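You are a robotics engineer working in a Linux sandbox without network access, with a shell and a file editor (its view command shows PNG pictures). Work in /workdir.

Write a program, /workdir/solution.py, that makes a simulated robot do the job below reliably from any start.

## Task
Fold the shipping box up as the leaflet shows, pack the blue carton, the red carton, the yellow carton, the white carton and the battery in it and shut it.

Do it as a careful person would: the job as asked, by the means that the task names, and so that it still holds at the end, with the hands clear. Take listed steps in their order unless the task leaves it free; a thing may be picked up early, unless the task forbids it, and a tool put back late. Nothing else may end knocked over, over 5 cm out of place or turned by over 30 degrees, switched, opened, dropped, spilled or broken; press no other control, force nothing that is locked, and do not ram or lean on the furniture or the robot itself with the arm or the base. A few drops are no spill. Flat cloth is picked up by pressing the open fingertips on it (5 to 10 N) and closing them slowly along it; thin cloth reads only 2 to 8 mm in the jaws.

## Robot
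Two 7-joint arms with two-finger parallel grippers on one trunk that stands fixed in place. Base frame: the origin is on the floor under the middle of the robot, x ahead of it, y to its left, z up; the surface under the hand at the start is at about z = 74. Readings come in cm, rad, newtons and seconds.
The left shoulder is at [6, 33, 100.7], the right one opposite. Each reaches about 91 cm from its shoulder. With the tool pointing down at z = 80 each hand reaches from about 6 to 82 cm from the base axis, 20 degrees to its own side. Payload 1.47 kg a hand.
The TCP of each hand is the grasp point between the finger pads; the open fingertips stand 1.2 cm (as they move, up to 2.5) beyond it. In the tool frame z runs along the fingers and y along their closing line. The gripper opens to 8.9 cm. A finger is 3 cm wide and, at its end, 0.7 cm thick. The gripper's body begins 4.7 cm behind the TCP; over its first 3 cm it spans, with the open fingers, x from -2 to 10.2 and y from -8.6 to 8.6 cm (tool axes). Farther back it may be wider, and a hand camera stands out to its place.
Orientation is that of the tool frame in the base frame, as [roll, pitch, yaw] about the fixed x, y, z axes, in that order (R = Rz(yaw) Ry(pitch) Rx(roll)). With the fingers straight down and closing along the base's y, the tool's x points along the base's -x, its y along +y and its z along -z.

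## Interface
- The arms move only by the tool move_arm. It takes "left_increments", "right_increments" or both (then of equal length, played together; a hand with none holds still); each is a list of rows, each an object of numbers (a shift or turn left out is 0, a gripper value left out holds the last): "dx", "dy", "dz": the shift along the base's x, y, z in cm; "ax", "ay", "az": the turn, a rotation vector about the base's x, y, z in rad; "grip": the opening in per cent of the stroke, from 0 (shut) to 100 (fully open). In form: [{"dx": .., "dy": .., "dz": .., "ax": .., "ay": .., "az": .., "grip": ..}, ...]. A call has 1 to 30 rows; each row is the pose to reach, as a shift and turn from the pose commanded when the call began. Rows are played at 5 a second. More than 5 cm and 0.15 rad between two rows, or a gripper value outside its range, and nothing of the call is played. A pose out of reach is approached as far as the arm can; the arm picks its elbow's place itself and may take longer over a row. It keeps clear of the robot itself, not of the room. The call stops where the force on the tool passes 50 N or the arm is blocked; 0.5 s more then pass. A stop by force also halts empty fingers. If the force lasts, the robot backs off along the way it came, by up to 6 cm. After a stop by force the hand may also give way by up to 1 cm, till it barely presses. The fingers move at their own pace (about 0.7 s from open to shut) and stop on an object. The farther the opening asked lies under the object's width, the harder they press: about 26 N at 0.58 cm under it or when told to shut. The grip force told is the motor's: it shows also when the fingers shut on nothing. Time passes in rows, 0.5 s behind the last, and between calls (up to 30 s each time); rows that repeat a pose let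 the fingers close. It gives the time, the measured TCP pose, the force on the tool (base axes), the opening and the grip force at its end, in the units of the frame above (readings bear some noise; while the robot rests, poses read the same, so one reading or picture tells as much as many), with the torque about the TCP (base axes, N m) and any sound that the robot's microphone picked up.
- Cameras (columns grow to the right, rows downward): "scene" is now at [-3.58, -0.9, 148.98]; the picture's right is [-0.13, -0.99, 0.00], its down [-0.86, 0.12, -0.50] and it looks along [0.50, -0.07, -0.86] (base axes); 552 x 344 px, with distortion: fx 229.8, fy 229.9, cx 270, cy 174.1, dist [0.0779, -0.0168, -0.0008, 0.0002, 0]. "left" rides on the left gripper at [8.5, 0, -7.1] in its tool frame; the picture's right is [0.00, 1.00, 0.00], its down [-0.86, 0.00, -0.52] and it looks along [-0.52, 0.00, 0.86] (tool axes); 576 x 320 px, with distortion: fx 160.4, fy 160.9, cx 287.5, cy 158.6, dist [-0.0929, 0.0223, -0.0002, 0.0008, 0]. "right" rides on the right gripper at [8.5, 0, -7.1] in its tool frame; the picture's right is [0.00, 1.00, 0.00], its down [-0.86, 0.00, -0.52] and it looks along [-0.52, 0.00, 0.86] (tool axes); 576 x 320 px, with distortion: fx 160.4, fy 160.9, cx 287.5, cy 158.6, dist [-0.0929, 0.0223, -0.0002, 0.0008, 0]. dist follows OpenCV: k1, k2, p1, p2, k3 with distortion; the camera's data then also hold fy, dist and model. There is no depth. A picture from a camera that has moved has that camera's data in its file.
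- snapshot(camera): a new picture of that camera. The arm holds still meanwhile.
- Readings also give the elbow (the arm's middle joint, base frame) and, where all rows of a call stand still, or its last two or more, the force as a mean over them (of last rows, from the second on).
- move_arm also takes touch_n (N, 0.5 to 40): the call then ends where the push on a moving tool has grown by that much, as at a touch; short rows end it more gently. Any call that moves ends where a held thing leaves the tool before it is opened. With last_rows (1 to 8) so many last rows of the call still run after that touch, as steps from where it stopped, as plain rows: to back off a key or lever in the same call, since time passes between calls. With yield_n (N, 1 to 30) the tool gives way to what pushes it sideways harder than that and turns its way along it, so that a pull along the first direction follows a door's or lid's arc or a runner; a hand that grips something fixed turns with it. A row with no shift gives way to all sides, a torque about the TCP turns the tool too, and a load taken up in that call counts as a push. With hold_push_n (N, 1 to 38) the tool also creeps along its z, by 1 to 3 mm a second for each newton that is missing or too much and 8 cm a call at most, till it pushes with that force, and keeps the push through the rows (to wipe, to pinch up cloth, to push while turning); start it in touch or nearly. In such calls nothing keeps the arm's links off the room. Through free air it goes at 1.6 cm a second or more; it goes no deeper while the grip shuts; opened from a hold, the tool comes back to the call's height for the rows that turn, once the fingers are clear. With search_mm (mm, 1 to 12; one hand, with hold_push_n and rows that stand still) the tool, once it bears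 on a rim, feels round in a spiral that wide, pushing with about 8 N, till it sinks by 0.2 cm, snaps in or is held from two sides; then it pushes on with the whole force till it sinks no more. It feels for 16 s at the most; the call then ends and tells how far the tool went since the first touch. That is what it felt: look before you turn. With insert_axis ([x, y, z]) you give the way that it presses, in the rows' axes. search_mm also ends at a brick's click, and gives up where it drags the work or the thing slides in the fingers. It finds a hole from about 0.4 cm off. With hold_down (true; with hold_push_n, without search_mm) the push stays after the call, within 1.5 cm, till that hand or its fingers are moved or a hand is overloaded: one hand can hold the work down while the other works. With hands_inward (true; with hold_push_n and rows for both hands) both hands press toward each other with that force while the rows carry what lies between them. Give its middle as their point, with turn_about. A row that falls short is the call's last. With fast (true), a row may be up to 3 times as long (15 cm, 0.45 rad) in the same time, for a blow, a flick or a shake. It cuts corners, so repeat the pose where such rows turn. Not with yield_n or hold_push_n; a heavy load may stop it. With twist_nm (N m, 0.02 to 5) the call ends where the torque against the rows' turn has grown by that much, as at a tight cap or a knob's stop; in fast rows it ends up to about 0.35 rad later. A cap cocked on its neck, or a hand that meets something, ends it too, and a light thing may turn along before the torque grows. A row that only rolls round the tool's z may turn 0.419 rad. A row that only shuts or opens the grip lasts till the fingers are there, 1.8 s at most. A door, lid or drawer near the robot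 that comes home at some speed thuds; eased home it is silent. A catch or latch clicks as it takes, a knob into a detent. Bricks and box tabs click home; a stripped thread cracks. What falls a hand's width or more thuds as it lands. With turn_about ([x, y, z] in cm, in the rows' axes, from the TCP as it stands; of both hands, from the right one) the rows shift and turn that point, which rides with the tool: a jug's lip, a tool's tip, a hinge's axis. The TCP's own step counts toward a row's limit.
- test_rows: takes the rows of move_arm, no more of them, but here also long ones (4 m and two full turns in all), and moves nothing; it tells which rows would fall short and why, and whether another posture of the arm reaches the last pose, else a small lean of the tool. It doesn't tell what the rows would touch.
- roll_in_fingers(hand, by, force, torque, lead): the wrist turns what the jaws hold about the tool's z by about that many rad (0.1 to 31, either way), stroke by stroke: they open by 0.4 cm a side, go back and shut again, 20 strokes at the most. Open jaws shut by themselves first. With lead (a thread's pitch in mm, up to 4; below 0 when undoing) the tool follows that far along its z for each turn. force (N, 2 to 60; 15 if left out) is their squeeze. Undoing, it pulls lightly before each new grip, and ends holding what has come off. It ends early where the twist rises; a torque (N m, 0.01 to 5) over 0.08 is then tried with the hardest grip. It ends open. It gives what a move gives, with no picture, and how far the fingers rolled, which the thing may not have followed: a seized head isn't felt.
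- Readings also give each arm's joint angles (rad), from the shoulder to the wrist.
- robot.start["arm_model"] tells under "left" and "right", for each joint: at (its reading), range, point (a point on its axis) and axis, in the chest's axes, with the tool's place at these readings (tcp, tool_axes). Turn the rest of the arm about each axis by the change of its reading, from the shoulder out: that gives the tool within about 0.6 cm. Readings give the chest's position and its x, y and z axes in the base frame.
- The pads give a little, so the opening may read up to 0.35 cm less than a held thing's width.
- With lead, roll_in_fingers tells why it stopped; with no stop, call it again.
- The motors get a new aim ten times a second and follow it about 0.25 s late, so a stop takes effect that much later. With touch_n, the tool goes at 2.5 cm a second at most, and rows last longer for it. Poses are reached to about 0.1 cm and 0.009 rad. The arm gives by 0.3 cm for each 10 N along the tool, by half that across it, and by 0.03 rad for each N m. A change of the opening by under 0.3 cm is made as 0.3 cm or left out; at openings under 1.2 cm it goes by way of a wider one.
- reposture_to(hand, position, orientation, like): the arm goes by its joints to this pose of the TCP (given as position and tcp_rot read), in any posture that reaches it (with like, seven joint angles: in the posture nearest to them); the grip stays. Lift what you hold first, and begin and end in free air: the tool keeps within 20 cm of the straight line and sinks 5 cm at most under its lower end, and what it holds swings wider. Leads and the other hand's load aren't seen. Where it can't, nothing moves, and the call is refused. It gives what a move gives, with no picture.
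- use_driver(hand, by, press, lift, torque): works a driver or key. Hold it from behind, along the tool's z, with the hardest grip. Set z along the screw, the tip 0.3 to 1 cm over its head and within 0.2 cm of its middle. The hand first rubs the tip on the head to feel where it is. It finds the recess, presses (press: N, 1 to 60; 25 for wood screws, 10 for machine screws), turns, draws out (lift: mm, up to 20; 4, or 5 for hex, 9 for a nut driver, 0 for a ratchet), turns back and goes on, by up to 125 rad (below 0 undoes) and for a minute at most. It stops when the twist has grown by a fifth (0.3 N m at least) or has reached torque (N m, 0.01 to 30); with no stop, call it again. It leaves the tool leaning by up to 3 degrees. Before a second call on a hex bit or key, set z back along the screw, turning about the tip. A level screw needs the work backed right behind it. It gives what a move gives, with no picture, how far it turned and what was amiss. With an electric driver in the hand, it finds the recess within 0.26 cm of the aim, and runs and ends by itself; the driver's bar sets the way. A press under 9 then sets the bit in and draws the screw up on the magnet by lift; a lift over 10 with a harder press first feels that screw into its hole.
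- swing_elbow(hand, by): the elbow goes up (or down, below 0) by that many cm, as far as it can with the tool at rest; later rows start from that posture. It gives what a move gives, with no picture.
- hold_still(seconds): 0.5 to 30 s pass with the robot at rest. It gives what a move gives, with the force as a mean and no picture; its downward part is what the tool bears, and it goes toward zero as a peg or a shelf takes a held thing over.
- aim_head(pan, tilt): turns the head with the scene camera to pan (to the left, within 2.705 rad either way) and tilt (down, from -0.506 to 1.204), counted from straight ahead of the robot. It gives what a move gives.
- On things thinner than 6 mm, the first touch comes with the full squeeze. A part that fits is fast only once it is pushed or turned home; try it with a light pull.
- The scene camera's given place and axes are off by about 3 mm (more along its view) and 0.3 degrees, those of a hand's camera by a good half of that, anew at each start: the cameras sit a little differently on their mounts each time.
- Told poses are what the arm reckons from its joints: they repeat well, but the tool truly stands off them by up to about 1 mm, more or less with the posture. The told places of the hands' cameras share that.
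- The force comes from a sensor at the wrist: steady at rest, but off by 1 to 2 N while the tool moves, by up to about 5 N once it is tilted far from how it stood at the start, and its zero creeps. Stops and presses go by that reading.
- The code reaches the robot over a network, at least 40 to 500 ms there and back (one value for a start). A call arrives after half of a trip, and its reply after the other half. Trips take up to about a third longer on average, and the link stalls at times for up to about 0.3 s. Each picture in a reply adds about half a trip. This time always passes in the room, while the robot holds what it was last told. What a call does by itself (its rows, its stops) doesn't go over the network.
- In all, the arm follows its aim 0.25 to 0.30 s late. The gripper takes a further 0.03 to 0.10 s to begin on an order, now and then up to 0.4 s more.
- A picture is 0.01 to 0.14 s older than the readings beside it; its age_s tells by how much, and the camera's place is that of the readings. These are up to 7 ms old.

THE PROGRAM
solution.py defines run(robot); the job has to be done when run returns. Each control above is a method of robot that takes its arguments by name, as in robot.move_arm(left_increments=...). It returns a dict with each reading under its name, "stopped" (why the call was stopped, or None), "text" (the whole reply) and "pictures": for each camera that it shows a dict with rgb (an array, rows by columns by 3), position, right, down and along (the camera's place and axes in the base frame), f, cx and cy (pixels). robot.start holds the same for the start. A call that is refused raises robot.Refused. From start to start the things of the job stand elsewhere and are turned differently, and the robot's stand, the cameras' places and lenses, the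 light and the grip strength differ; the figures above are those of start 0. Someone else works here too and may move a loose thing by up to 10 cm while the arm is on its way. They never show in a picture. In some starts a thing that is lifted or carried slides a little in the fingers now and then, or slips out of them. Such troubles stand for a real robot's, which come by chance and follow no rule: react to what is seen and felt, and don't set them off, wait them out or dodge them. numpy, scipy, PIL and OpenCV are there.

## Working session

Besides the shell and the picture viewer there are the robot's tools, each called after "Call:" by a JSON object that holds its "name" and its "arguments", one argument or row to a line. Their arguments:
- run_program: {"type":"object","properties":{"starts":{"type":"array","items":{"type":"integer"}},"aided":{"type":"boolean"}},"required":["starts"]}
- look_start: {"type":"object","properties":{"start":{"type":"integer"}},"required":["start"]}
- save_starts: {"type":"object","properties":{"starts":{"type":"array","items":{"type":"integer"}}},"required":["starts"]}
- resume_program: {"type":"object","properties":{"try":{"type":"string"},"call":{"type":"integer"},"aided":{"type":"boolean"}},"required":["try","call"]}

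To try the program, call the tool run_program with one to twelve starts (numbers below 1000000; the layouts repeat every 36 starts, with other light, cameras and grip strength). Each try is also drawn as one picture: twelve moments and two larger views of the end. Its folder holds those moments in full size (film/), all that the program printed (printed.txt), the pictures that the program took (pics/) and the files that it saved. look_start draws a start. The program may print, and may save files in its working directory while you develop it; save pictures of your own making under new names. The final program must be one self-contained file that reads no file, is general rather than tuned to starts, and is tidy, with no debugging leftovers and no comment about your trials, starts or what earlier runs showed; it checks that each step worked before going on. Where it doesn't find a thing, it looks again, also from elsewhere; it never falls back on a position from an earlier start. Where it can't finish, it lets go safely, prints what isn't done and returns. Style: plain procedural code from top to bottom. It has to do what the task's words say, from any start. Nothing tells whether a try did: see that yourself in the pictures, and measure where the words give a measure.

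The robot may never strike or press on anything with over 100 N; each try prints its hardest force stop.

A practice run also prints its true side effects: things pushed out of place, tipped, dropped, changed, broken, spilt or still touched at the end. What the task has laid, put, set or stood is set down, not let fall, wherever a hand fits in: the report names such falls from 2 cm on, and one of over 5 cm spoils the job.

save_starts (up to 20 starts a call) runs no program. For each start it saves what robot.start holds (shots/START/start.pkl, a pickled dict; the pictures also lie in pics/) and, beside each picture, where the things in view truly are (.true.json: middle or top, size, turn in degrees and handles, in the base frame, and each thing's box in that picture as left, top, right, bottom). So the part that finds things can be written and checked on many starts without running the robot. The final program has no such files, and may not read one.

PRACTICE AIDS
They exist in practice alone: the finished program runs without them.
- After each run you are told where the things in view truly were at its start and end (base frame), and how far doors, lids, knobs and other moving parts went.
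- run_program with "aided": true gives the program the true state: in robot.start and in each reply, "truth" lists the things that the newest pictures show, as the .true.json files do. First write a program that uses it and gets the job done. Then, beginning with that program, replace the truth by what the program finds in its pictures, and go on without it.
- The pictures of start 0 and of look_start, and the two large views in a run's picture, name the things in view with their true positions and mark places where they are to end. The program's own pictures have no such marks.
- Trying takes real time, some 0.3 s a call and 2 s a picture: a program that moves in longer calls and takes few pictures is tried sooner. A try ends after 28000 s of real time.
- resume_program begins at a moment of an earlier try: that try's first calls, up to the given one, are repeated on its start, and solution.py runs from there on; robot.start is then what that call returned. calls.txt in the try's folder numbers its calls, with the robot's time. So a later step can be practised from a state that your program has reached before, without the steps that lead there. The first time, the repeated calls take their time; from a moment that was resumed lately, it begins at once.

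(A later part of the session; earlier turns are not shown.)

```bash
cd /workdir; cat src/v_vision.py
```

```text
# ---------------------------------------------------------------- pictures as maps of the table

PITCH, PLANE = 0.25, TABLE + 1
MAP_X, MAP_Y = np.meshgrid(np.arange(10, 110, PITCH), np.arange(-70, 70, PITCH))
MAP_CORNER, WHOLE_MAP = np.array([MAP_X[0, 0], MAP_Y[0, 0]]), np.s_[0:, 0:]


def picture_axes(picture):
    return np.array([picture["right"], picture["down"], picture["along"]], float)


def pixels(picture, points):
    """Where points of the base frame show in a picture; those out of its sight get a place outside it."""
    x, y, depth = np.moveaxis((points - picture["position"]) @ picture_axes(picture).T, -1, 0)
    depth = np.maximum(depth, 0.05 + np.hypot(x, y) / 3)
    x, y = x / depth, y / depth
    k1, k2, p1, p2, k3 = picture["dist"]
    r2 = x * x + y * y
    gain = 1 + r2 * (k1 + r2 * (k2 + r2 * k3))
    gain = np.where(r2 < (picture["cx"] ** 2 + picture["cy"] ** 2) * 1.3 / picture["f"] ** 2, gain, 2)
    return np.stack([picture["cx"] + picture["f"] * (x * gain + 2 * p1 * x * y + p2 * (r2 + 2 * x * x)),
                     picture["cy"] + picture["fy"] * (y * gain + 2 * p2 * x * y + p1 * (r2 + 2 * y * y))], -1)


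def own_gripper(picture, s):
    """The part of a hand camera's picture that its own fingers and gripper fill."""
    hidden = np.zeros(picture["rgb"].shape[:2], np.uint8)
    hidden[int(picture["cy"] + 0.58 * picture["fy"]):] = 1
    position, rotation = measured(s)
    gap = reading(s, "finger_gap")
    end = position + fingertip(rotation, gap)
    for side in (-1, 1):
        for rings in (((-0.2, 1.2), (3.6, 1.7)), ((3.0, 1.7), (4.5, 3.2), (7, 5.0))):
            corners = [(x, side * (gap / 2 + out), -back) for back, thick in rings
                       for out in (-0.25, thick) for x in (-1.7, 1.7)]
            cv2.fillConvexPoly(hidden, cv2.convexHull(np.int32(pixels(picture, end + corners @ rotation.T))), 1)
    return hidden


def arm_cover(picture, s):
    """The part of a picture that an arm and its hand may fill."""
    covered = np.zeros(picture["rgb"].shape[:2], np.uint8)
    position, rotation = measured(s)
    joints = shoulder(s), np.array(reading(s, "elbow")), position - 27 * rotation[:, 2], position - 15 * rotation[:, 2]
    balls = [(point, 1.8) for point in hand_points((position, rotation, reading(s, "finger_gap")))]
    balls += [(point, radius) for a, b, radius in zip(joints, joints[1:], (10, 9, 6)) for point in np.linspace(a, b, 12)]
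    for point, radius in balls:
        depth = (point - picture["position"]) @ picture["along"]
        if depth > radius:
            centre = np.int32(pixels(picture, point))
            cv2.circle(covered, centre.tolist(), int(radius * picture["f"] / depth), 1, -1)
    return covered


def mat_colour(chroma):
    """The colour of the green mat, which is the greenest thing that takes up much of the picture."""
    greenness = -chroma @ [2, 1]
    colour = np.median(chroma[greenness > np.percentile(greenness, 90)], axis=0)
    for _ in range(3):
        colour = np.median(chroma[np.linalg.norm(chroma - colour, axis=1) < 0.08], axis=0)
    return colour


def mount_error(axes, error):
    """A camera's shift and rotation in the base frame, from shifts along and turns about its own axes."""
    return error[:3] @ axes, turn(error[3:] @ axes, 1)


def make_view(camera, picture):
    """Throws a picture on to the table and sorts its colours, which are measured against those of the mat."""
    shift, rotation = mount_error(picture_axes(picture), S.mount[camera])
    picture = {**picture, "position": picture["position"] + shift,
               **dict(zip(("right", "down", "along"), picture_axes(picture) @ rotation.T))}
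    rgb = cv2.GaussianBlur(picture["rgb"].astype(np.float32), (0, 0), 0.7)
    where = np.float32(pixels(picture, np.dstack([MAP_X, MAP_Y, np.full_like(MAP_X, PLANE)])))
    open_view = MAP_X > S.table_front + 1.2
    for s in HAND:
        if camera == HAND[s]:
            rgb[own_gripper(picture, s) > 0] = np.nan
        else:
            open_view &= cv2.remap(arm_cover(picture, s), where, None, cv2.INTER_NEAREST) == 0
    log = np.log(cv2.remap(rgb, where, None, cv2.INTER_LINEAR, borderValue=[np.nan] * 3) + 3)
    seen, chroma = np.isfinite(log[..., 1]), log[..., [0, 2]] - log[..., [1]]
    if camera not in S.mat_colour:
        S.mat_colour[camera] = mat_colour(chroma[seen])
    red, blue = np.moveaxis(chroma - S.mat_colour[camera], -1, 0)
    # Tan runs from 0 on the mat to 1 on the card, and tint is what lies off that line.
    tan, tint = 2.52 * red - 1.43 * blue, 0.49 * red + 0.87 * blue
    on_line = np.abs(tint + 0.05 * np.maximum(tan - 1, 0)) < 0.085
    neutral = (np.hypot(red - 0.15, blue - 0.11) < 0.115) & open_view
    mat, grey = on_line & (np.abs(tan) < 0.58), neutral & (MAP_Y < S.mat_edge + 1)
    light = log[..., 1] - np.median(log[mat | grey, 1]) if (mat | grey).any() else log[..., 1]
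    # A black thing adds little colour to the pixels along its edge, which are told by their darkness instead.
    neutral |= mat & (light < -0.3) & ndimage.binary_dilation(neutral & ~grey & (light < -0.4), iterations=2)
    table = mat & ~neutral & (light > -0.9) | grey & (np.abs(light + 0.1) < 0.5)
    masks = {
        "mat": mat & table,
        "table": table,
        "card": on_line & (tan > 0.58) & (tan < 2.1) & (light > -1.4) & (MAP_X > S.table_front + 1.2),
        "neutral": neutral & ~table,
        "blue carton": (red < 0) & (blue > 0.3),
        "red carton": (red > 0.55) & (blue > -0.14),
        "yellow carton": (blue < -0.55) & (red < 0.7) & (tint < -0.25) & (light > -1.1),
        "white carton": neutral & ~table & (light > 0.2),
        "battery": neutral & ~table & (light < 0.2),
    }
    eye = np.array(picture["position"], float)
    return SimpleNamespace(camera=camera, eye=eye, axes=picture_axes(picture), seen=seen, light=light, masks=masks,
                           weight=(picture["f"] / (eye[2] - TABLE) / 5.5) ** 2)


def map_places(view, points):
    """The columns and rows of a view's map at which points show."""
    rise = np.maximum(view.eye[2] - points[..., 2:], 1)
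    return (view.eye[:2] + (points[..., :2] - view.eye[:2]) * (view.eye[2] - PLANE) / rise - MAP_CORNER) / PITCH


def window(centre, reach):
    """The rows and columns of the maps that lie round a place."""
    low, high = ((np.array(centre[:2]) + way - MAP_CORNER) / PITCH for way in (-reach, reach))
    return tuple(slice(int(np.clip(low[k], 0, size - 8)), int(np.clip(high[k], 8, size)))
                 for k, size in zip((1, 0), MAP_X.shape))


def draw(view, solids, cut, fineness=1):
    """A window of a view's map that tells by number which convex solid shows where.  Solids are given by corners."""
    image = np.zeros(np.multiply(MAP_X[cut].shape, fineness), np.uint8)
    for number, corners in enumerate(solids, 1):
        places = (map_places(view, corners) - (cut[1].start, cut[0].start) + 0.5) * fineness - 0.5
        cv2.fillConvexPoly(image, cv2.convexHull(np.int32(places * 16)), number, shift=4)
    return image


def silhouette(view, solids, cut):
    """How much of each cell of a window the solids cover."""
    covered = np.minimum(draw(view, solids, cut, 3), 1) * np.uint8(9)
    return cv2.resize(covered, MAP_X[cut].shape[::-1], interpolation=cv2.INTER_AREA).astype(np.float32) / 9


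def evidence(view, thing, cut=WHOLE_MAP):
    """A map that is 1 where a view shows the thing's colour, -1 where it shows bare ground, and 0 elsewhere."""
    floor, rim = (draw(view, [to_base([(u, v, z) for u in us for v in (-half, half)])], cut) > 0
                  for us, half, z in (((-8, 8), 10, 1), ((-6.2, 6.6), 8.8, 5)))
    bare = view.masks["table"][cut] | view.masks["card"][cut] & floor & rim
    return np.float32(np.where(view.masks[thing][cut], 1, -1.0 * bare))


def align(views, thing, solids_of, start, spread, cut):
    """Adjusts the figures that place a thing, each within about its spread, until its silhouettes fit the views."""
    start, spread = np.array(start, float), np.array(spread, float)
    figures, shown = start.copy(), [evidence(view, thing, cut) for view in views]
    for blur in (1.2, 0.8, 0.5, 0.3, 0.3, 0.2, 0.2):
        nudges = np.diag(np.maximum(spread * blur / 3, np.minimum(spread, 0.1)))
        matrix, vector = np.diag(spread ** -2.0), (start - figures) / spread ** 2
        for view, seen in zip(views, shown):
            def cover(nudge):
                return silhouette(view, solids_of(figures + nudge, view), cut)

            def smooth(image):
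                return cv2.GaussianBlur(image * np.abs(seen), (0, 0), blur / PITCH).ravel()

            slopes = np.array([smooth(cover(nudge) - cover(-nudge)) / (2 * nudge.sum()) for nudge in nudges])
            gain = 4 * view.weight * blur
            matrix += gain * slopes @ slopes.T
            vector += gain * slopes @ smooth((seen + 1) / 2 - cover(0))
        figures += np.linalg.solve(matrix, vector)
    return figures


def halo(cover):
    """The cells that lie just outside a silhouette."""
    distance = ndimage.distance_transform_edt(cover < 0.5) * PITCH
    return (distance > 0.5) & (distance < 1.6)


def search(views, thing, solids_at, centre, size, yaws, count=1):
    """The likeliest places (x, y, yaw) of a thing, found by sliding its silhouettes at a centre over the maps."""
    cut = window(centre, size)
    anchor = np.round((np.array(centre[:2]) - MAP_CORNER) / PITCH).astype(int) - (cut[1].start, cut[0].start)
    shown, scores = [min(view.weight, 1) ** 0.5 * evidence(view, thing) for view in views], []
    for yaw in yaws:
        covers = [silhouette(view, solids_at(*centre[:2], yaw), cut) for view in views]
        patterns = [cover / cover.sum() - halo(cover) / halo(cover).sum() / 2 for cover in covers]
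        scores.append(sum(cv2.filter2D(seen, -1, pattern, anchor=tuple(anchor), borderType=cv2.BORDER_CONSTANT)
                          for seen, pattern in zip(shown, patterns)))
    best, places = np.max(scores, axis=0), []
    for _ in range(count):
        cell = np.unravel_index(best.argmax(), best.shape)
        places.append((MAP_X[cell], MAP_Y[cell], yaws[np.argmax([score[cell] for score in scores])]))
        best[np.hypot(MAP_X - MAP_X[cell], MAP_Y - MAP_Y[cell]) < 5] = -np.inf
    return places


def shares(view, thing, solids, cut):
    """The shares of a silhouette that show the thing and bare ground, and the same of the cells just outside it."""
    cover, seen = silhouette(view, solids, cut), evidence(view, thing, cut)
    return [(seen[cells] == value).sum() / max(1, cells.sum()) for cells in (cover > 0.5, halo(cover)) for value in (1, -1)]


# ---------------------------------------------------------------- looking

LEVELS = np.arange(1, 24)


def look(*cameras):
    """Views from new pictures.  The space through which they show the table is noted as free."""
    views = [make_view(camera, S.robot.snapshot(camera=camera)["pictures"][camera]) for camera in cameras]
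    for view in views:
        bare = ndimage.grey_erosion(ndimage.grey_closing(np.uint8(view.masks["table"]), 4), 3)
        for free, height in zip(S.free, LEVELS[LEVELS < view.eye[2] - TABLE - 3]):
            places = map_places(view, np.dstack([MAP_X, MAP_Y, np.full_like(MAP_X, TABLE + height)]))
            free |= cv2.remap(bare, np.float32(places), None, cv2.INTER_NEAREST) > 0
    return views


def clutter_heights(cells):
    """How high anything may stand at these places, for all that the pictures so far have shown."""
    heights = np.cumprod(~S.free, axis=0).sum(0) * (MAP_X > S.table_front + 2)
    heights = np.float32(np.where(heights > 0, heights + 0.5, 0))
    return cv2.remap(heights, np.float32((cells - MAP_CORNER) / PITCH), None, cv2.INTER_NEAREST)


def box_solids(place, fold):
    frames = panel_frames((*place[:3], 0), fold)
    return [frames[name][0] + corners @ frames[name][1].T for name, corners in CORNERS.items()]


def box_window():
    return window(to_base((7, 0, 0)), 32)


def likeness(views, fold):
    """How well a folding of the box explains the views: by its outline, and by the light and dark of its panels."""
    solids, cut, total = sorted(box_solids(S.box, fold), key=lambda corners: corners[:, 2].mean()), box_window(), 0
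    for view in views:
        panels, card = draw(view, solids, cut), view.masks["card"][cut]
        outline = (card & (panels > 0)).sum() - (view.masks["table"][cut] & (panels > 0)).sum()
        sums, counts = np.bincount(panels[card], view.light[cut][card]), np.bincount(panels[card])
        total += view.weight * PITCH ** 2 * (outline + 4 * (sums ** 2 / np.maximum(counts, 1)).sum())
    return total


def locked():
    """The panels that the tabs of the front wall hold fast."""
    return FRONT if S.fold["wall top"] > 70 else ()


def read_creases(views, creases):
    """Finds the angles of these creases.  Where the views leave one open, it stays as it was expected."""
    expected = np.array([S.fold[name] for name in creases])

    def merit(angles):
        return likeness(views, {**S.fold, **dict(zip(creases, angles))}) - min(3, abs(angles - expected).sum() / 5)

    limits = {"wall top": 0, "left side": 80, "right side": 80, "lid flap": 120}
    choices = [(0, 20, 40, 96) if "ear" in name else range(0, limits.get(name, 100) + 1, 10) for name in creases]
    best = max([expected, *map(np.array, itertools.product(*choices))], key=merit)
    best = max((best + step for step in itertools.product((0, -3, 3, -6, 6), repeat=len(creases))), key=merit)
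    S.fold.update(zip(creases, np.maximum(best, 0)))


def fit_box(views):
    """Refines the box's place, with the angles of the panels that stand free.  Returns whether it fits the views."""
    free = [name for name, angle in S.fold.items() if angle > 12 and name not in locked() and "ear" not in name]

    def solids_of(figures, _=None):
        return box_solids(figures, {**S.fold, **dict(zip(free, figures[3:]))})

    start = [*S.box[:3], *[S.fold[name] for name in free]]
    figures = align(views, "card", solids_of, start, [1, 1, 2] + [3] * len(free), box_window())
    S.box = (*figures[:3], 0.0)
    S.fold.update(zip(free, figures[3:]))
    card, table, card_beside, _ = np.average([shares(view, "card", solids_of(figures), box_window()) for view in views],
                                             axis=0, weights=[view.weight for view in views])
    return card > 0.2 and table < 0.07 * card and card_beside < 0.12


def find_box(views, yaws):
    """Searches the views for the box, wherever it has got to."""
    for _ in range(2):
        S.box = (*search(views, "card", lambda *place: box_solids(place, S.fold), S.box, 40, yaws)[0], 0.0)
        yaws = S.box[2] + np.arange(-6, 7, 3)


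def look_at_box(*creases):
    """Finds out where the box and the items are now, and how far these groups of creases are bent."""
    views = look("scene", *[HAND[s] for s in free_hands()])
    place, fold = S.box, S.fold
    for lost in (False, True):
        S.box, S.fold = place, dict(fold)
        if lost:
            find_box(views, place[2] + np.arange(-40, 41, 8))
        for group in creases:
            if group[0] not in locked():
                read_creases(views, group)
        if fit_box(views):
            break
    else:
        S.box, S.fold = place, fold
        raise Snag("the box does not look as it should")
    found, S.box = S.box, place
    note_box(found)
    for name in ITEMS:
        if not in_box(name):
            track_item(views, name)


def item_solids(name, x, y, yaw, heights=(0, 1)):
    size = ITEMS[name][0]
    corners = np.array(list(itertools.product((-0.5, 0.5), (-0.5, 0.5), heights))) * size
    return [corners @ turn(Z, yaw).T + (x, y, TABLE + ground(x, y))]


def fit_item(views, name, place, anew=False):
    """Refines a guess at an item's place, and notes it if the views bear it out."""
    # Shade and gloss blur the line between white and black, which counts only when the item is found anew.
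    cut, colour = window(place, 10), "neutral" if name in ("white carton", "battery") else name
    place = align(views, colour, lambda figures, _: item_solids(name, *figures), place[:3], [1.5, 1.5, 15], cut)
    solids = item_solids(name, *place)
    item, bare, item_beside, bare_beside = np.transpose([shares(view, colour, solids, cut) for view in views])
    plain = (item > 0.45) & (item_beside < 0.15) & (bare_beside > 0.4)
    if anew:
        plain &= [shares(view, name, solids, cut)[0] > 0.35 for view in views]
        plain &= all(np.hypot(*(place[:2] - other[:2])) > 2 for other in S.items.values())
    if not plain.any() or bare.max() > 0.6:
        return False
    S.items[name] = (*place, ITEMS[name][0])
    return True


def track_item(views, name):
    """Returns whether the views show an item.  One that is merely hidden is taken to lie where it lay."""
    if name in S.items:
        place = S.items[name][:3]
        if fit_item(views, name, place):
            return True
        if max(shares(view, name, item_solids(name, *place), window(place, 10))[1] for view in views) < 0.7:
            return False
        del S.items[name]
    guesses = search(views, name, lambda *place: item_solids(name, *place, (0.5,)), S.box, 8, np.arange(0, 180, 15), 3)
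    return any(fit_item(views, name, guess, anew=True) for guess in guesses)


def look_at_item(s, name):
    """A close look at an item and at its neighbours.  Returns whether it has been seen."""
    views, place = look(HAND[s]), S.items[name][:2]
    near = [other for other, item in S.items.items() if np.hypot(*np.subtract(item[:2], place)) < 9]
    return name in [other for other in near if track_item(views, other)]


def watch(s, point, height=15):
    """Takes a hand from beside the box to where its camera sees a point of the table."""
    away = (point - shoulder(s)) * [1, 1, 0]
    camera, distance = bearing(away), np.linalg.norm(away)
    tilt = np.interp(distance, [32, 44], [0, 20])
    pose = watch_pose(shoulder(s) + level(camera) * np.clip(distance - tilt / 4, 28, 68), camera, height, tilt)
    play({s: [shifted(park_pose(s), 5 * Z), shifted(pose, (20 - height) * Z), pose]})


def find_items():
    """Looks over the table from more and more places until every item has been seen."""
    for ahead, aside in ((20, 22), (5, 30), (-6, 22), (28, 30), (0, 5)):
        for s in HAND:
            if len(S.items) < len(ITEMS):
                watch(s, np.array([min(S.box[0] + ahead, 74), S.box[1] + aside * s, TABLE]), 17)
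                views = look("scene", HAND[s])
                for name in ITEMS:
                    track_item(views, name)
                play({s: shifted(S.aim[s], 3 * Z)})
                park(s)


def find_table(view):
    """Notes the table's front edge and the right edge of the mat, beyond which the table is grey."""
    mat = ndimage.binary_opening(view.masks["mat"], np.ones((12, 12)))
    if not mat.any():
        raise Stuck("the table is not in sight")
    stretch = (view.eye[2] - TABLE) / (view.eye[2] - PLANE)
    S.table_front, S.mat_edge = view.eye[:2] + stretch * ([MAP_X[mat].min(), MAP_Y[mat].min()] - view.eye[:2])


def calibrate(views):
    """Finds how the cameras truly sit on their mounts, from views of the flat blank at two turns of each wrist."""
    cameras = list(S.mount)

    def solids_of(figures, view):
        shift, rotation = mount_error(view.axes, figures[3:].reshape(-1, 6)[cameras.index(view.camera)])
        return [view.eye + (corners - view.eye - shift) @ rotation for corners in box_solids(figures, S.fold)]

    spread = np.ravel([np.array([1, 1, 1.7, 1, 1, 1]) * (0.3 if camera == "scene" else 0.17) for camera in cameras])
    figures = align(views, "card", solids_of, [*S.box[:3], *0 * spread], [1, 1, 2, *spread], box_window())
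    if max(shares(view, "card", solids_of(figures, view), box_window())[1] for view in views) > 0.04:
        raise Snag("the blank has moved between the views")
    S.box, S.mount = (*figures[:3], 0.0), dict(zip(cameras, figures[3:].reshape(-1, 6)))


def survey():
    """Finds the table and the flat blank, and calibrates the cameras on the blank."""
    S.mount = {camera: np.zeros(6) for camera in S.mount}
    pictures = {camera: S.robot.snapshot(camera=camera)["pictures"][camera] for camera in S.mount}
    find_table(make_view("scene", pictures["scene"]))
    find_box([make_view(*picture) for picture in pictures.items()], np.arange(-64, 65, 8))
    play({s: with_gap(S.aim[s], 0) for s in HAND})
    for s in HAND:
        set_posture(s, park_pose(s))
    views = look(*S.mount)
    if not fit_box(views):
        raise Snag("the blank has not been found")
    for s in HAND:
        play({s: watch_pose(to_base((4, 0, 0)) + 8 * s * V, -90 * s, 17)})
        views += look(HAND[s])
        park(s)
    calibrate(views)
    S.blank = np.array(S.box)
    S.free[:, draw(SimpleNamespace(eye=1e4 * Z), box_solids(S.box, S.fold), WHOLE_MAP) > 0] = True
```

```bash
cd /workdir; cat src/x_dev.py src/z_try.py tools/inc.sh tools/t.sh tools/res.sh tools/sub.py
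```

```text
# ---------------------------------------------------------------- development only: truth and logging
import pickle, sys, traceback, time
np.set_printoptions(precision=1, suppress=True, linewidth=200)
D = SimpleNamespace(n=0, tag="", lo=None, hi=None, shots=[], box=None, fold={}, items={}, stop_at=STOP_AT)
TRACE, LOG, _print = open("trace.txt", "w"), open("log.txt", "w"), print


def print(*a):
    _print(*a, file=LOG, flush=True)
    _print("#", *a, file=TRACE, flush=True)
    if str(a[0]).startswith(("Not", "Done")):
        _print(*a)


class Logged:
    def __init__(self, robot):
        self.r, self.start, self.Refused, self.calls = robot, robot.start, robot.Refused, 0

    def __getattr__(self, name):
        def call(**kw):
            self.calls += 1
            try:
                r = getattr(self.r, name)(**kw)
            except self.Refused as e:
                print("   REFUSED", name, e)
                raise
            if name == "snapshot":
                D.shots.append((r["pictures"], r.get("truth", []), {k: v for k, v in S.reply.items() if k not in ("pictures", "truth")}))
                return r
            who = sys._getframe(2)
            for l in r["text"].split("\n"):
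                if not l.startswith(("t:", "stops so", "left_", "right_", "chest", "head", "truth")) and "joints allow" not in l and "as was asked" not in l:
                    print("   NOTE c%d %s: %s" % (self.calls, who.f_code.co_name, l.split("; the commanded")[0][:200]))
            q = np.array([r[h + "_joint angles"] for h in ("left", "right")])
            D.lo, D.hi = (q, q) if D.lo is None else (np.minimum(D.lo, q), np.maximum(D.hi, q))
            S.reply = r
            TRACE.write("c%d t%.0f %s/%s " % (self.calls, r["t"], who.f_code.co_name, who.f_lineno) + " | ".join(
                "%s g%.2f F%s q%s" % (tip_place(s), reading(s, "finger_gap"), force(s), np.array(reading(s, "joint angles"))) for s in HAND) + "\n")
            TRACE.flush()
            return r
        return call


def take_truth():
    T = []
    for _, truth, _ in D.shots:
        T += truth.get("things", truth) if isinstance(truth, dict) else truth
    D.fold, D.box, D.items = {}, None, []
    for t in T:
        if "now" in t and t["name"].startswith("shipping box"):
            D.fold[t["name"][13:]] = t["now"]
        elif t["name"] == "shipping box":
            D.box = (t["centre"][0], t["centre"][1], wrap(t["yaw"] + 90), 0.0)
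        elif t["name"] in ("carton", "battery"):
            D.items.append((*t["centre"], t["yaw"], max(t["size"])))
    return T


def state():
    return pickle.dumps({k: v for k, v in vars(S).items() if k not in ("robot", "reply", "free", "holder")} | dict(holder=S.holder and (S.holder[0], S.holder[1].__name__)))


def item_error(name):
    near = [t for t in D.items if t[4] == ITEMS[name][0][0]]
    if name not in S.items:
        return "%s:?" % name[:3]
    if not near:
        return ""
    t = min(near, key=lambda t: np.hypot(t[0] - S.items[name][0], t[1] - S.items[name][1]))
    return "%s:%.1f/%.0f" % (name[:3], np.hypot(t[0] - S.items[name][0], t[1] - S.items[name][1]), wrap(S.items[name][2] - t[3], 180))


def traced(name):
    real = globals()[name]

    def call(*a):
        D.shots, before, failed = [], state(), True
        try:
            result = real(*a)
            failed = False
            return result
        finally:
            T = take_truth()
            D.n += 1
            pickle.dump(dict(kind=name, args=a, tag=D.tag, shots=D.shots, before=before, after=state(), call=S.robot.calls, failed=failed), open("look%03d.pkl" % D.n, "wb"))
            short = lambda k: "".join(w[0] for w in k.split()) if "flap" not in k else "flap"
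            if name == "look_at_item":
                print("   L%d" % D.n, a[1], *([to_box((*S.items[a[1]][:2], 74))[:2], "%.0f" % wrap(S.items[a[1]][2] - S.box[2], 180)] if a[1] in S.items else []), item_error(a[1]))
            else:
                errors = [e for e in map(item_error, ITEMS) if e and (e[-1] == "?" or float(e[4:7].strip("/")) > 0.6)]
                print("   L%d box %.1f %.1f %.0f" % (D.n, *S.box[:3]), "err %.2f %.2f %.1f" % tuple(np.subtract(S.box, D.box)[:3]) if D.box else "",
                      *["%s=%.0f%s" % (short(k), v, "(%.0f)" % D.fold[k] if abs(D.fold.get(k, v) - v) > 3 and k not in ("wall top", "inner wall") or abs(D.fold.get(k, v) - v) > 15 else "") for k, v in S.fold.items()
                        if abs(v) > 3 and v not in (90, 96) or abs(D.fold.get(k, v) - v) > 15], *errors)
    globals()[name] = call


for _name in ("survey", "look_at_box", "look_at_item"):
    traced(_name)


def stage(what):
    if D.lo is not None and np.abs([D.lo, D.hi]).max() > 2.95:
        print("      q", " ".join("%s%d:%.1f..%.1f" % ("lr"[i], j + 1, D.lo[i, j], D.hi[i, j]) for i in (0, 1) for j in range(7) if D.hi[i, j] > 2.95 or D.lo[i, j] < -2.95))
    D.tag, D.lo = what, None
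    print("== %s  (call %d, t=%.0f)" % (what, S.robot.calls, S.reply["t"]))
    pickle.dump((state(), np.packbits(S.free)), open("state%03d.pkl" % S.robot.calls, "wb"))
    if D.stop_at and D.stop_at in what:
        raise KeyError("test over")


_run = run


def run(robot):
    try:
        _run(Logged(robot))
    except Exception:
        if "test over" not in repr(sys.exc_info()[1]):
            print(traceback.format_exc())
        print("Not finished: CRASH", repr(sys.exc_info()[1]))
    print("   cpu %.0f" % time.process_time())


def trial():
    s = -S.holder[0]
    for h in HAND:
        resync(h)
    S.aim[s] = with_gap(S.aim[s], reading(s, "finger_gap"))
    peek("now", s)
    P = [p[0] for p in D.shots]
    cv2.imwrite("peek.png", np.vstack([cv2.resize(list(p.values())[0]["rgb"], (1152, 640))[..., ::-1] for p in P[1:]]))
#!/bin/bash
# inc.sh RUN: incidents in the logs of a dev run
for d in runs/$1_start*; do echo "--- $d"; grep -v "^==\|^   L[0-9]\|^      q\|^   cpu\|^Done\|click, click\|fold_ear: stopped in row.*left the tool" $d/log.txt | cut -c1-210; grep "^==" $d/log.txt | sed 's/  (call.*//' | uniq -c | awk '$1>1 && !($1==5 && $3=="packing")'; done
#!/bin/bash
# t.sh run start pattern n : trace from the first line that matches
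grep -A$4 -m1 "$3" runs/$1_start$2/trace.txt | sed -E 's/ q\[[^]]*\]//g; s/ t[0-9]+ / /; s/\[ +/[/g; s/ +/ /g; s/\. /.0 /g' | cut -c1-${5:-140}
#!/bin/bash
# res.sh DIR CALL ["stop-at"]: builds a program that goes on from a saved stage with src/z_try.py
cd /workdir
python - "$1" "$2" <<'P'
import sys,zlib,base64
raw=open('runs/%s/state%03d.pkl'%(sys.argv[1],int(sys.argv[2])),'rb').read()
open('src/y_resume.py','w').write('''

import zlib, base64
SAVED = %r


def run(robot):
    begin(Logged(robot))
    st, free = pickle.loads(zlib.decompress(base64.b64decode(SAVED)))
    vars(S).update(pickle.loads(st))
    S.holder = S.holder and (S.holder[0], globals()[S.holder[1]])
    S.free = np.unpackbits(free)[:len(LEVELS) * MAP_X.size].reshape(len(LEVELS), *MAP_X.shape) > 0
    try:
        trial()
    except Exception:
        if "test over" not in repr(sys.exc_info()[1]):
            _print(traceback.format_exc()[-700:])


def peek(tag="", s=None):
    D.shots = []
    for c in ("scene", "left", "right"):
        S.robot.snapshot(camera=c)
    take_truth()
    f = {k: D.fold.get(k, np.nan) for k in PANELS}
    _print("%%s fw%%.0f wt%%.0f iw%%.0f s%%.0f/%%.0f e%%.0f/%%.0f d%%s" %% (tag, *[f[k] for k in FRONT],
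           np.r_[to_box((*D.box[:2], 74))[:2], D.box[2] - S.box[2]] if D.box else ""), *([tip_place(s), "g%%.2f" %% reading(s, "finger_gap"), force(s)] if s else []))
'''%base64.b64encode(zlib.compress(raw)).decode())
P
tools/build.sh try "$3"
def sub(p,*pairs):
    p='/workdir/src/'+p; s=open(p).read()
    for a,b in pairs:
        assert s.count(a)==1,(p,a,s.count(a))
        s=s.replace(a,b)
    open(p,'w').write(s)
```

```bash
cd /workdir; tools/inc.sh 059 2>&1 | cut -c1-170 | head -90; tools/t.sh 059 17 "== raising the front" 14
```

```text
--- runs/059_start1
   NOTE c99 fold_front: stopped in row 1 (right hand): the held thing left the tool
   NOTE c167 park: left hand out of reach, approached as far as the arm can: row 13 (row 13: joint 5, 7 at its end (1 is at the shoulder); short by 0.3 cm and 0.052 rad)
folding the left lid wing: an arm fell short of its pose
      2 == folding the left lid wing
--- runs/059_start10
locking the front wall: the inner wall jams
      2 == locking the front wall
      6 == packing the items
--- runs/059_start12
packing the items: the yellow carton has moved
      6 == packing the items
--- runs/059_start15
packing the items: the white carton has moved
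      6 == packing the items
--- runs/059_start17
   NOTE c82 hold_side: stopped in row 7 (right hand): the force on the tool passed its limit at 50 N (the readings are from after the stop)
raising the front wall: stopped in row 7 (right hand): the force on the tool passed its limit at 50 N (the readings are from after the stop); the commanded pose is now th
locking the front wall: the inner wall jams
      2 == raising the front wall
      2 == locking the front wall
--- runs/059_start2
   NOTE c93 fold_ear: stopped in row 4 (left hand): the force on the tool passed its limit at 50 N (the readings are from after the stop)
folding the right front ear: stopped in row 4 (left hand): the force on the tool passed its limit at 50 N (the readings are from after the stop); the commanded pose is no
   NOTE c121 fold_front: stopped in row 8 (right hand): the held thing left the tool
   NOTE c123 fold_front: stopped in row 10 (right hand): the held thing left the tool
locking the front wall: the inner wall is not down against the front wall
   NOTE c126 back_off: stopped in row 1 (right hand): the held thing left the tool
   NOTE c239 carry: stopped in row 4 (right hand): the held thing left the tool
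packing the items: stopped in row 4 (right hand): the held thing left the tool; the commanded pose is now the measured one
   NOTE c254 carry: stopped in row 6 (right hand): the held thing left the tool
packing the items: stopped in row 6 (right hand): the held thing left the tool; the commanded pose is now the measured one
      3 == folding the left side
      2 == locking the front wall
      7 == packing the items
--- runs/059_start21
--- runs/059_start28
--- runs/059_start33
   NOTE c82 hold_side: stopped in row 7 (left hand): the force on the tool passed its limit at 50 N (the readings are from after the stop)
raising the front wall: stopped in row 7 (left hand): the force on the tool passed its limit at 50 N (the readings are from after the stop); the commanded pose is now the
      2 == raising the front wall
--- runs/059_start35
locking the front wall: the inner wall is not down against the front wall
      2 == locking the front wall
--- runs/059_start5
--- runs/059_start8
   NOTE c74 play: stopped in row 1 (right hand): the held thing left the tool
   NOTE c217 carry: stopped in row 6 (left hand): the held thing left the tool
packing the items: stopped in row 6 (left hand): the held thing left the tool; the commanded pose is now the measured one
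      6 == packing the items
# == raising the front wall (call 79, t=168)
c80 let_go/864 [-3.6 20.6 17.0 ] g0.00 F[0.6 0.0 -0.2] | [1.7 -5.3 5.0 ] g0.00 F[1.0 -0.1 -1.2]
c81 park/254 [-3.6 20.6 17.0 ] g0.00 F[0.5 0.0 -0.3] | [5.5 -20.3 17.0 ] g0.00 F[-0.0 0.7 -0.7]
# NOTE c82 hold_side: stopped in row 7 (right hand): the force on the tool passed its limit at 50 N (the readings are from after the stop)
c82 hold_side/824 [-3.6 20.6 17.0 ] g0.00 F[0.5 -0.2 -0.2] | [2.4 -9.7 4.5] g4.29 F[-0.3 0.4 0.7]
# raising the front wall: stopped in row 7 (right hand): the force on the tool passed its limit at 50 N (the readings are from after the sto
c83 back_off/1532 [-3.7 20.6 17.0 ] g0.00 F[0.4 -0.0 -0.3] | [2.5 -9.7 4.5] g4.29 F[-0.2 0.2 0.5]
c84 back_off/1532 [-3.7 20.6 17.0 ] g0.00 F[0.4 0.2 -0.1] | [2.6 -9.7 13.7] g6.29 F[-0.3 0.3 0.1]
c85 park/254 [-3.5 20.8 17.0 ] g0.00 F[0.3 0.1 -0.2] | [5.5 -20.4 17.0 ] g0.00 F[-0.1 0.6 -1.1]
c86 recover/1515 [-3.5 20.8 17.0 ] g0.00 F[0.6 0.2 -0.2] | [5.4 -20.2 17.0 ] g0.00 F[0.3 0.9 -0.9]
# L10 box 50.9 4.8 -12 err -0.05 -0.14 -0.2 ls=79 lfe=102(97) rs=64 rfe=99
# == raising the front wall (call 89, t=186)
c90 hold_side/824 [-3.3 22.0 17.0 ] g0.00 F[0.5 0.0 -0.3] | [2.5 -9.1 0.8] g0.29 F[-1.6 -1.6 5.8]
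# L11 box 50.9 4.8 -13 err 0.03 -0.12 0.3 ls=79 lfe=102(97) rs=90 rfe=99
c93 move_box/879 [-3.5 22.0 17.0 ] g0.00 F[0.6 -0.1 -0.2] | [2.7 -9.1 2.2] g0.29 F[-0.8 -0.5 2.4]
```

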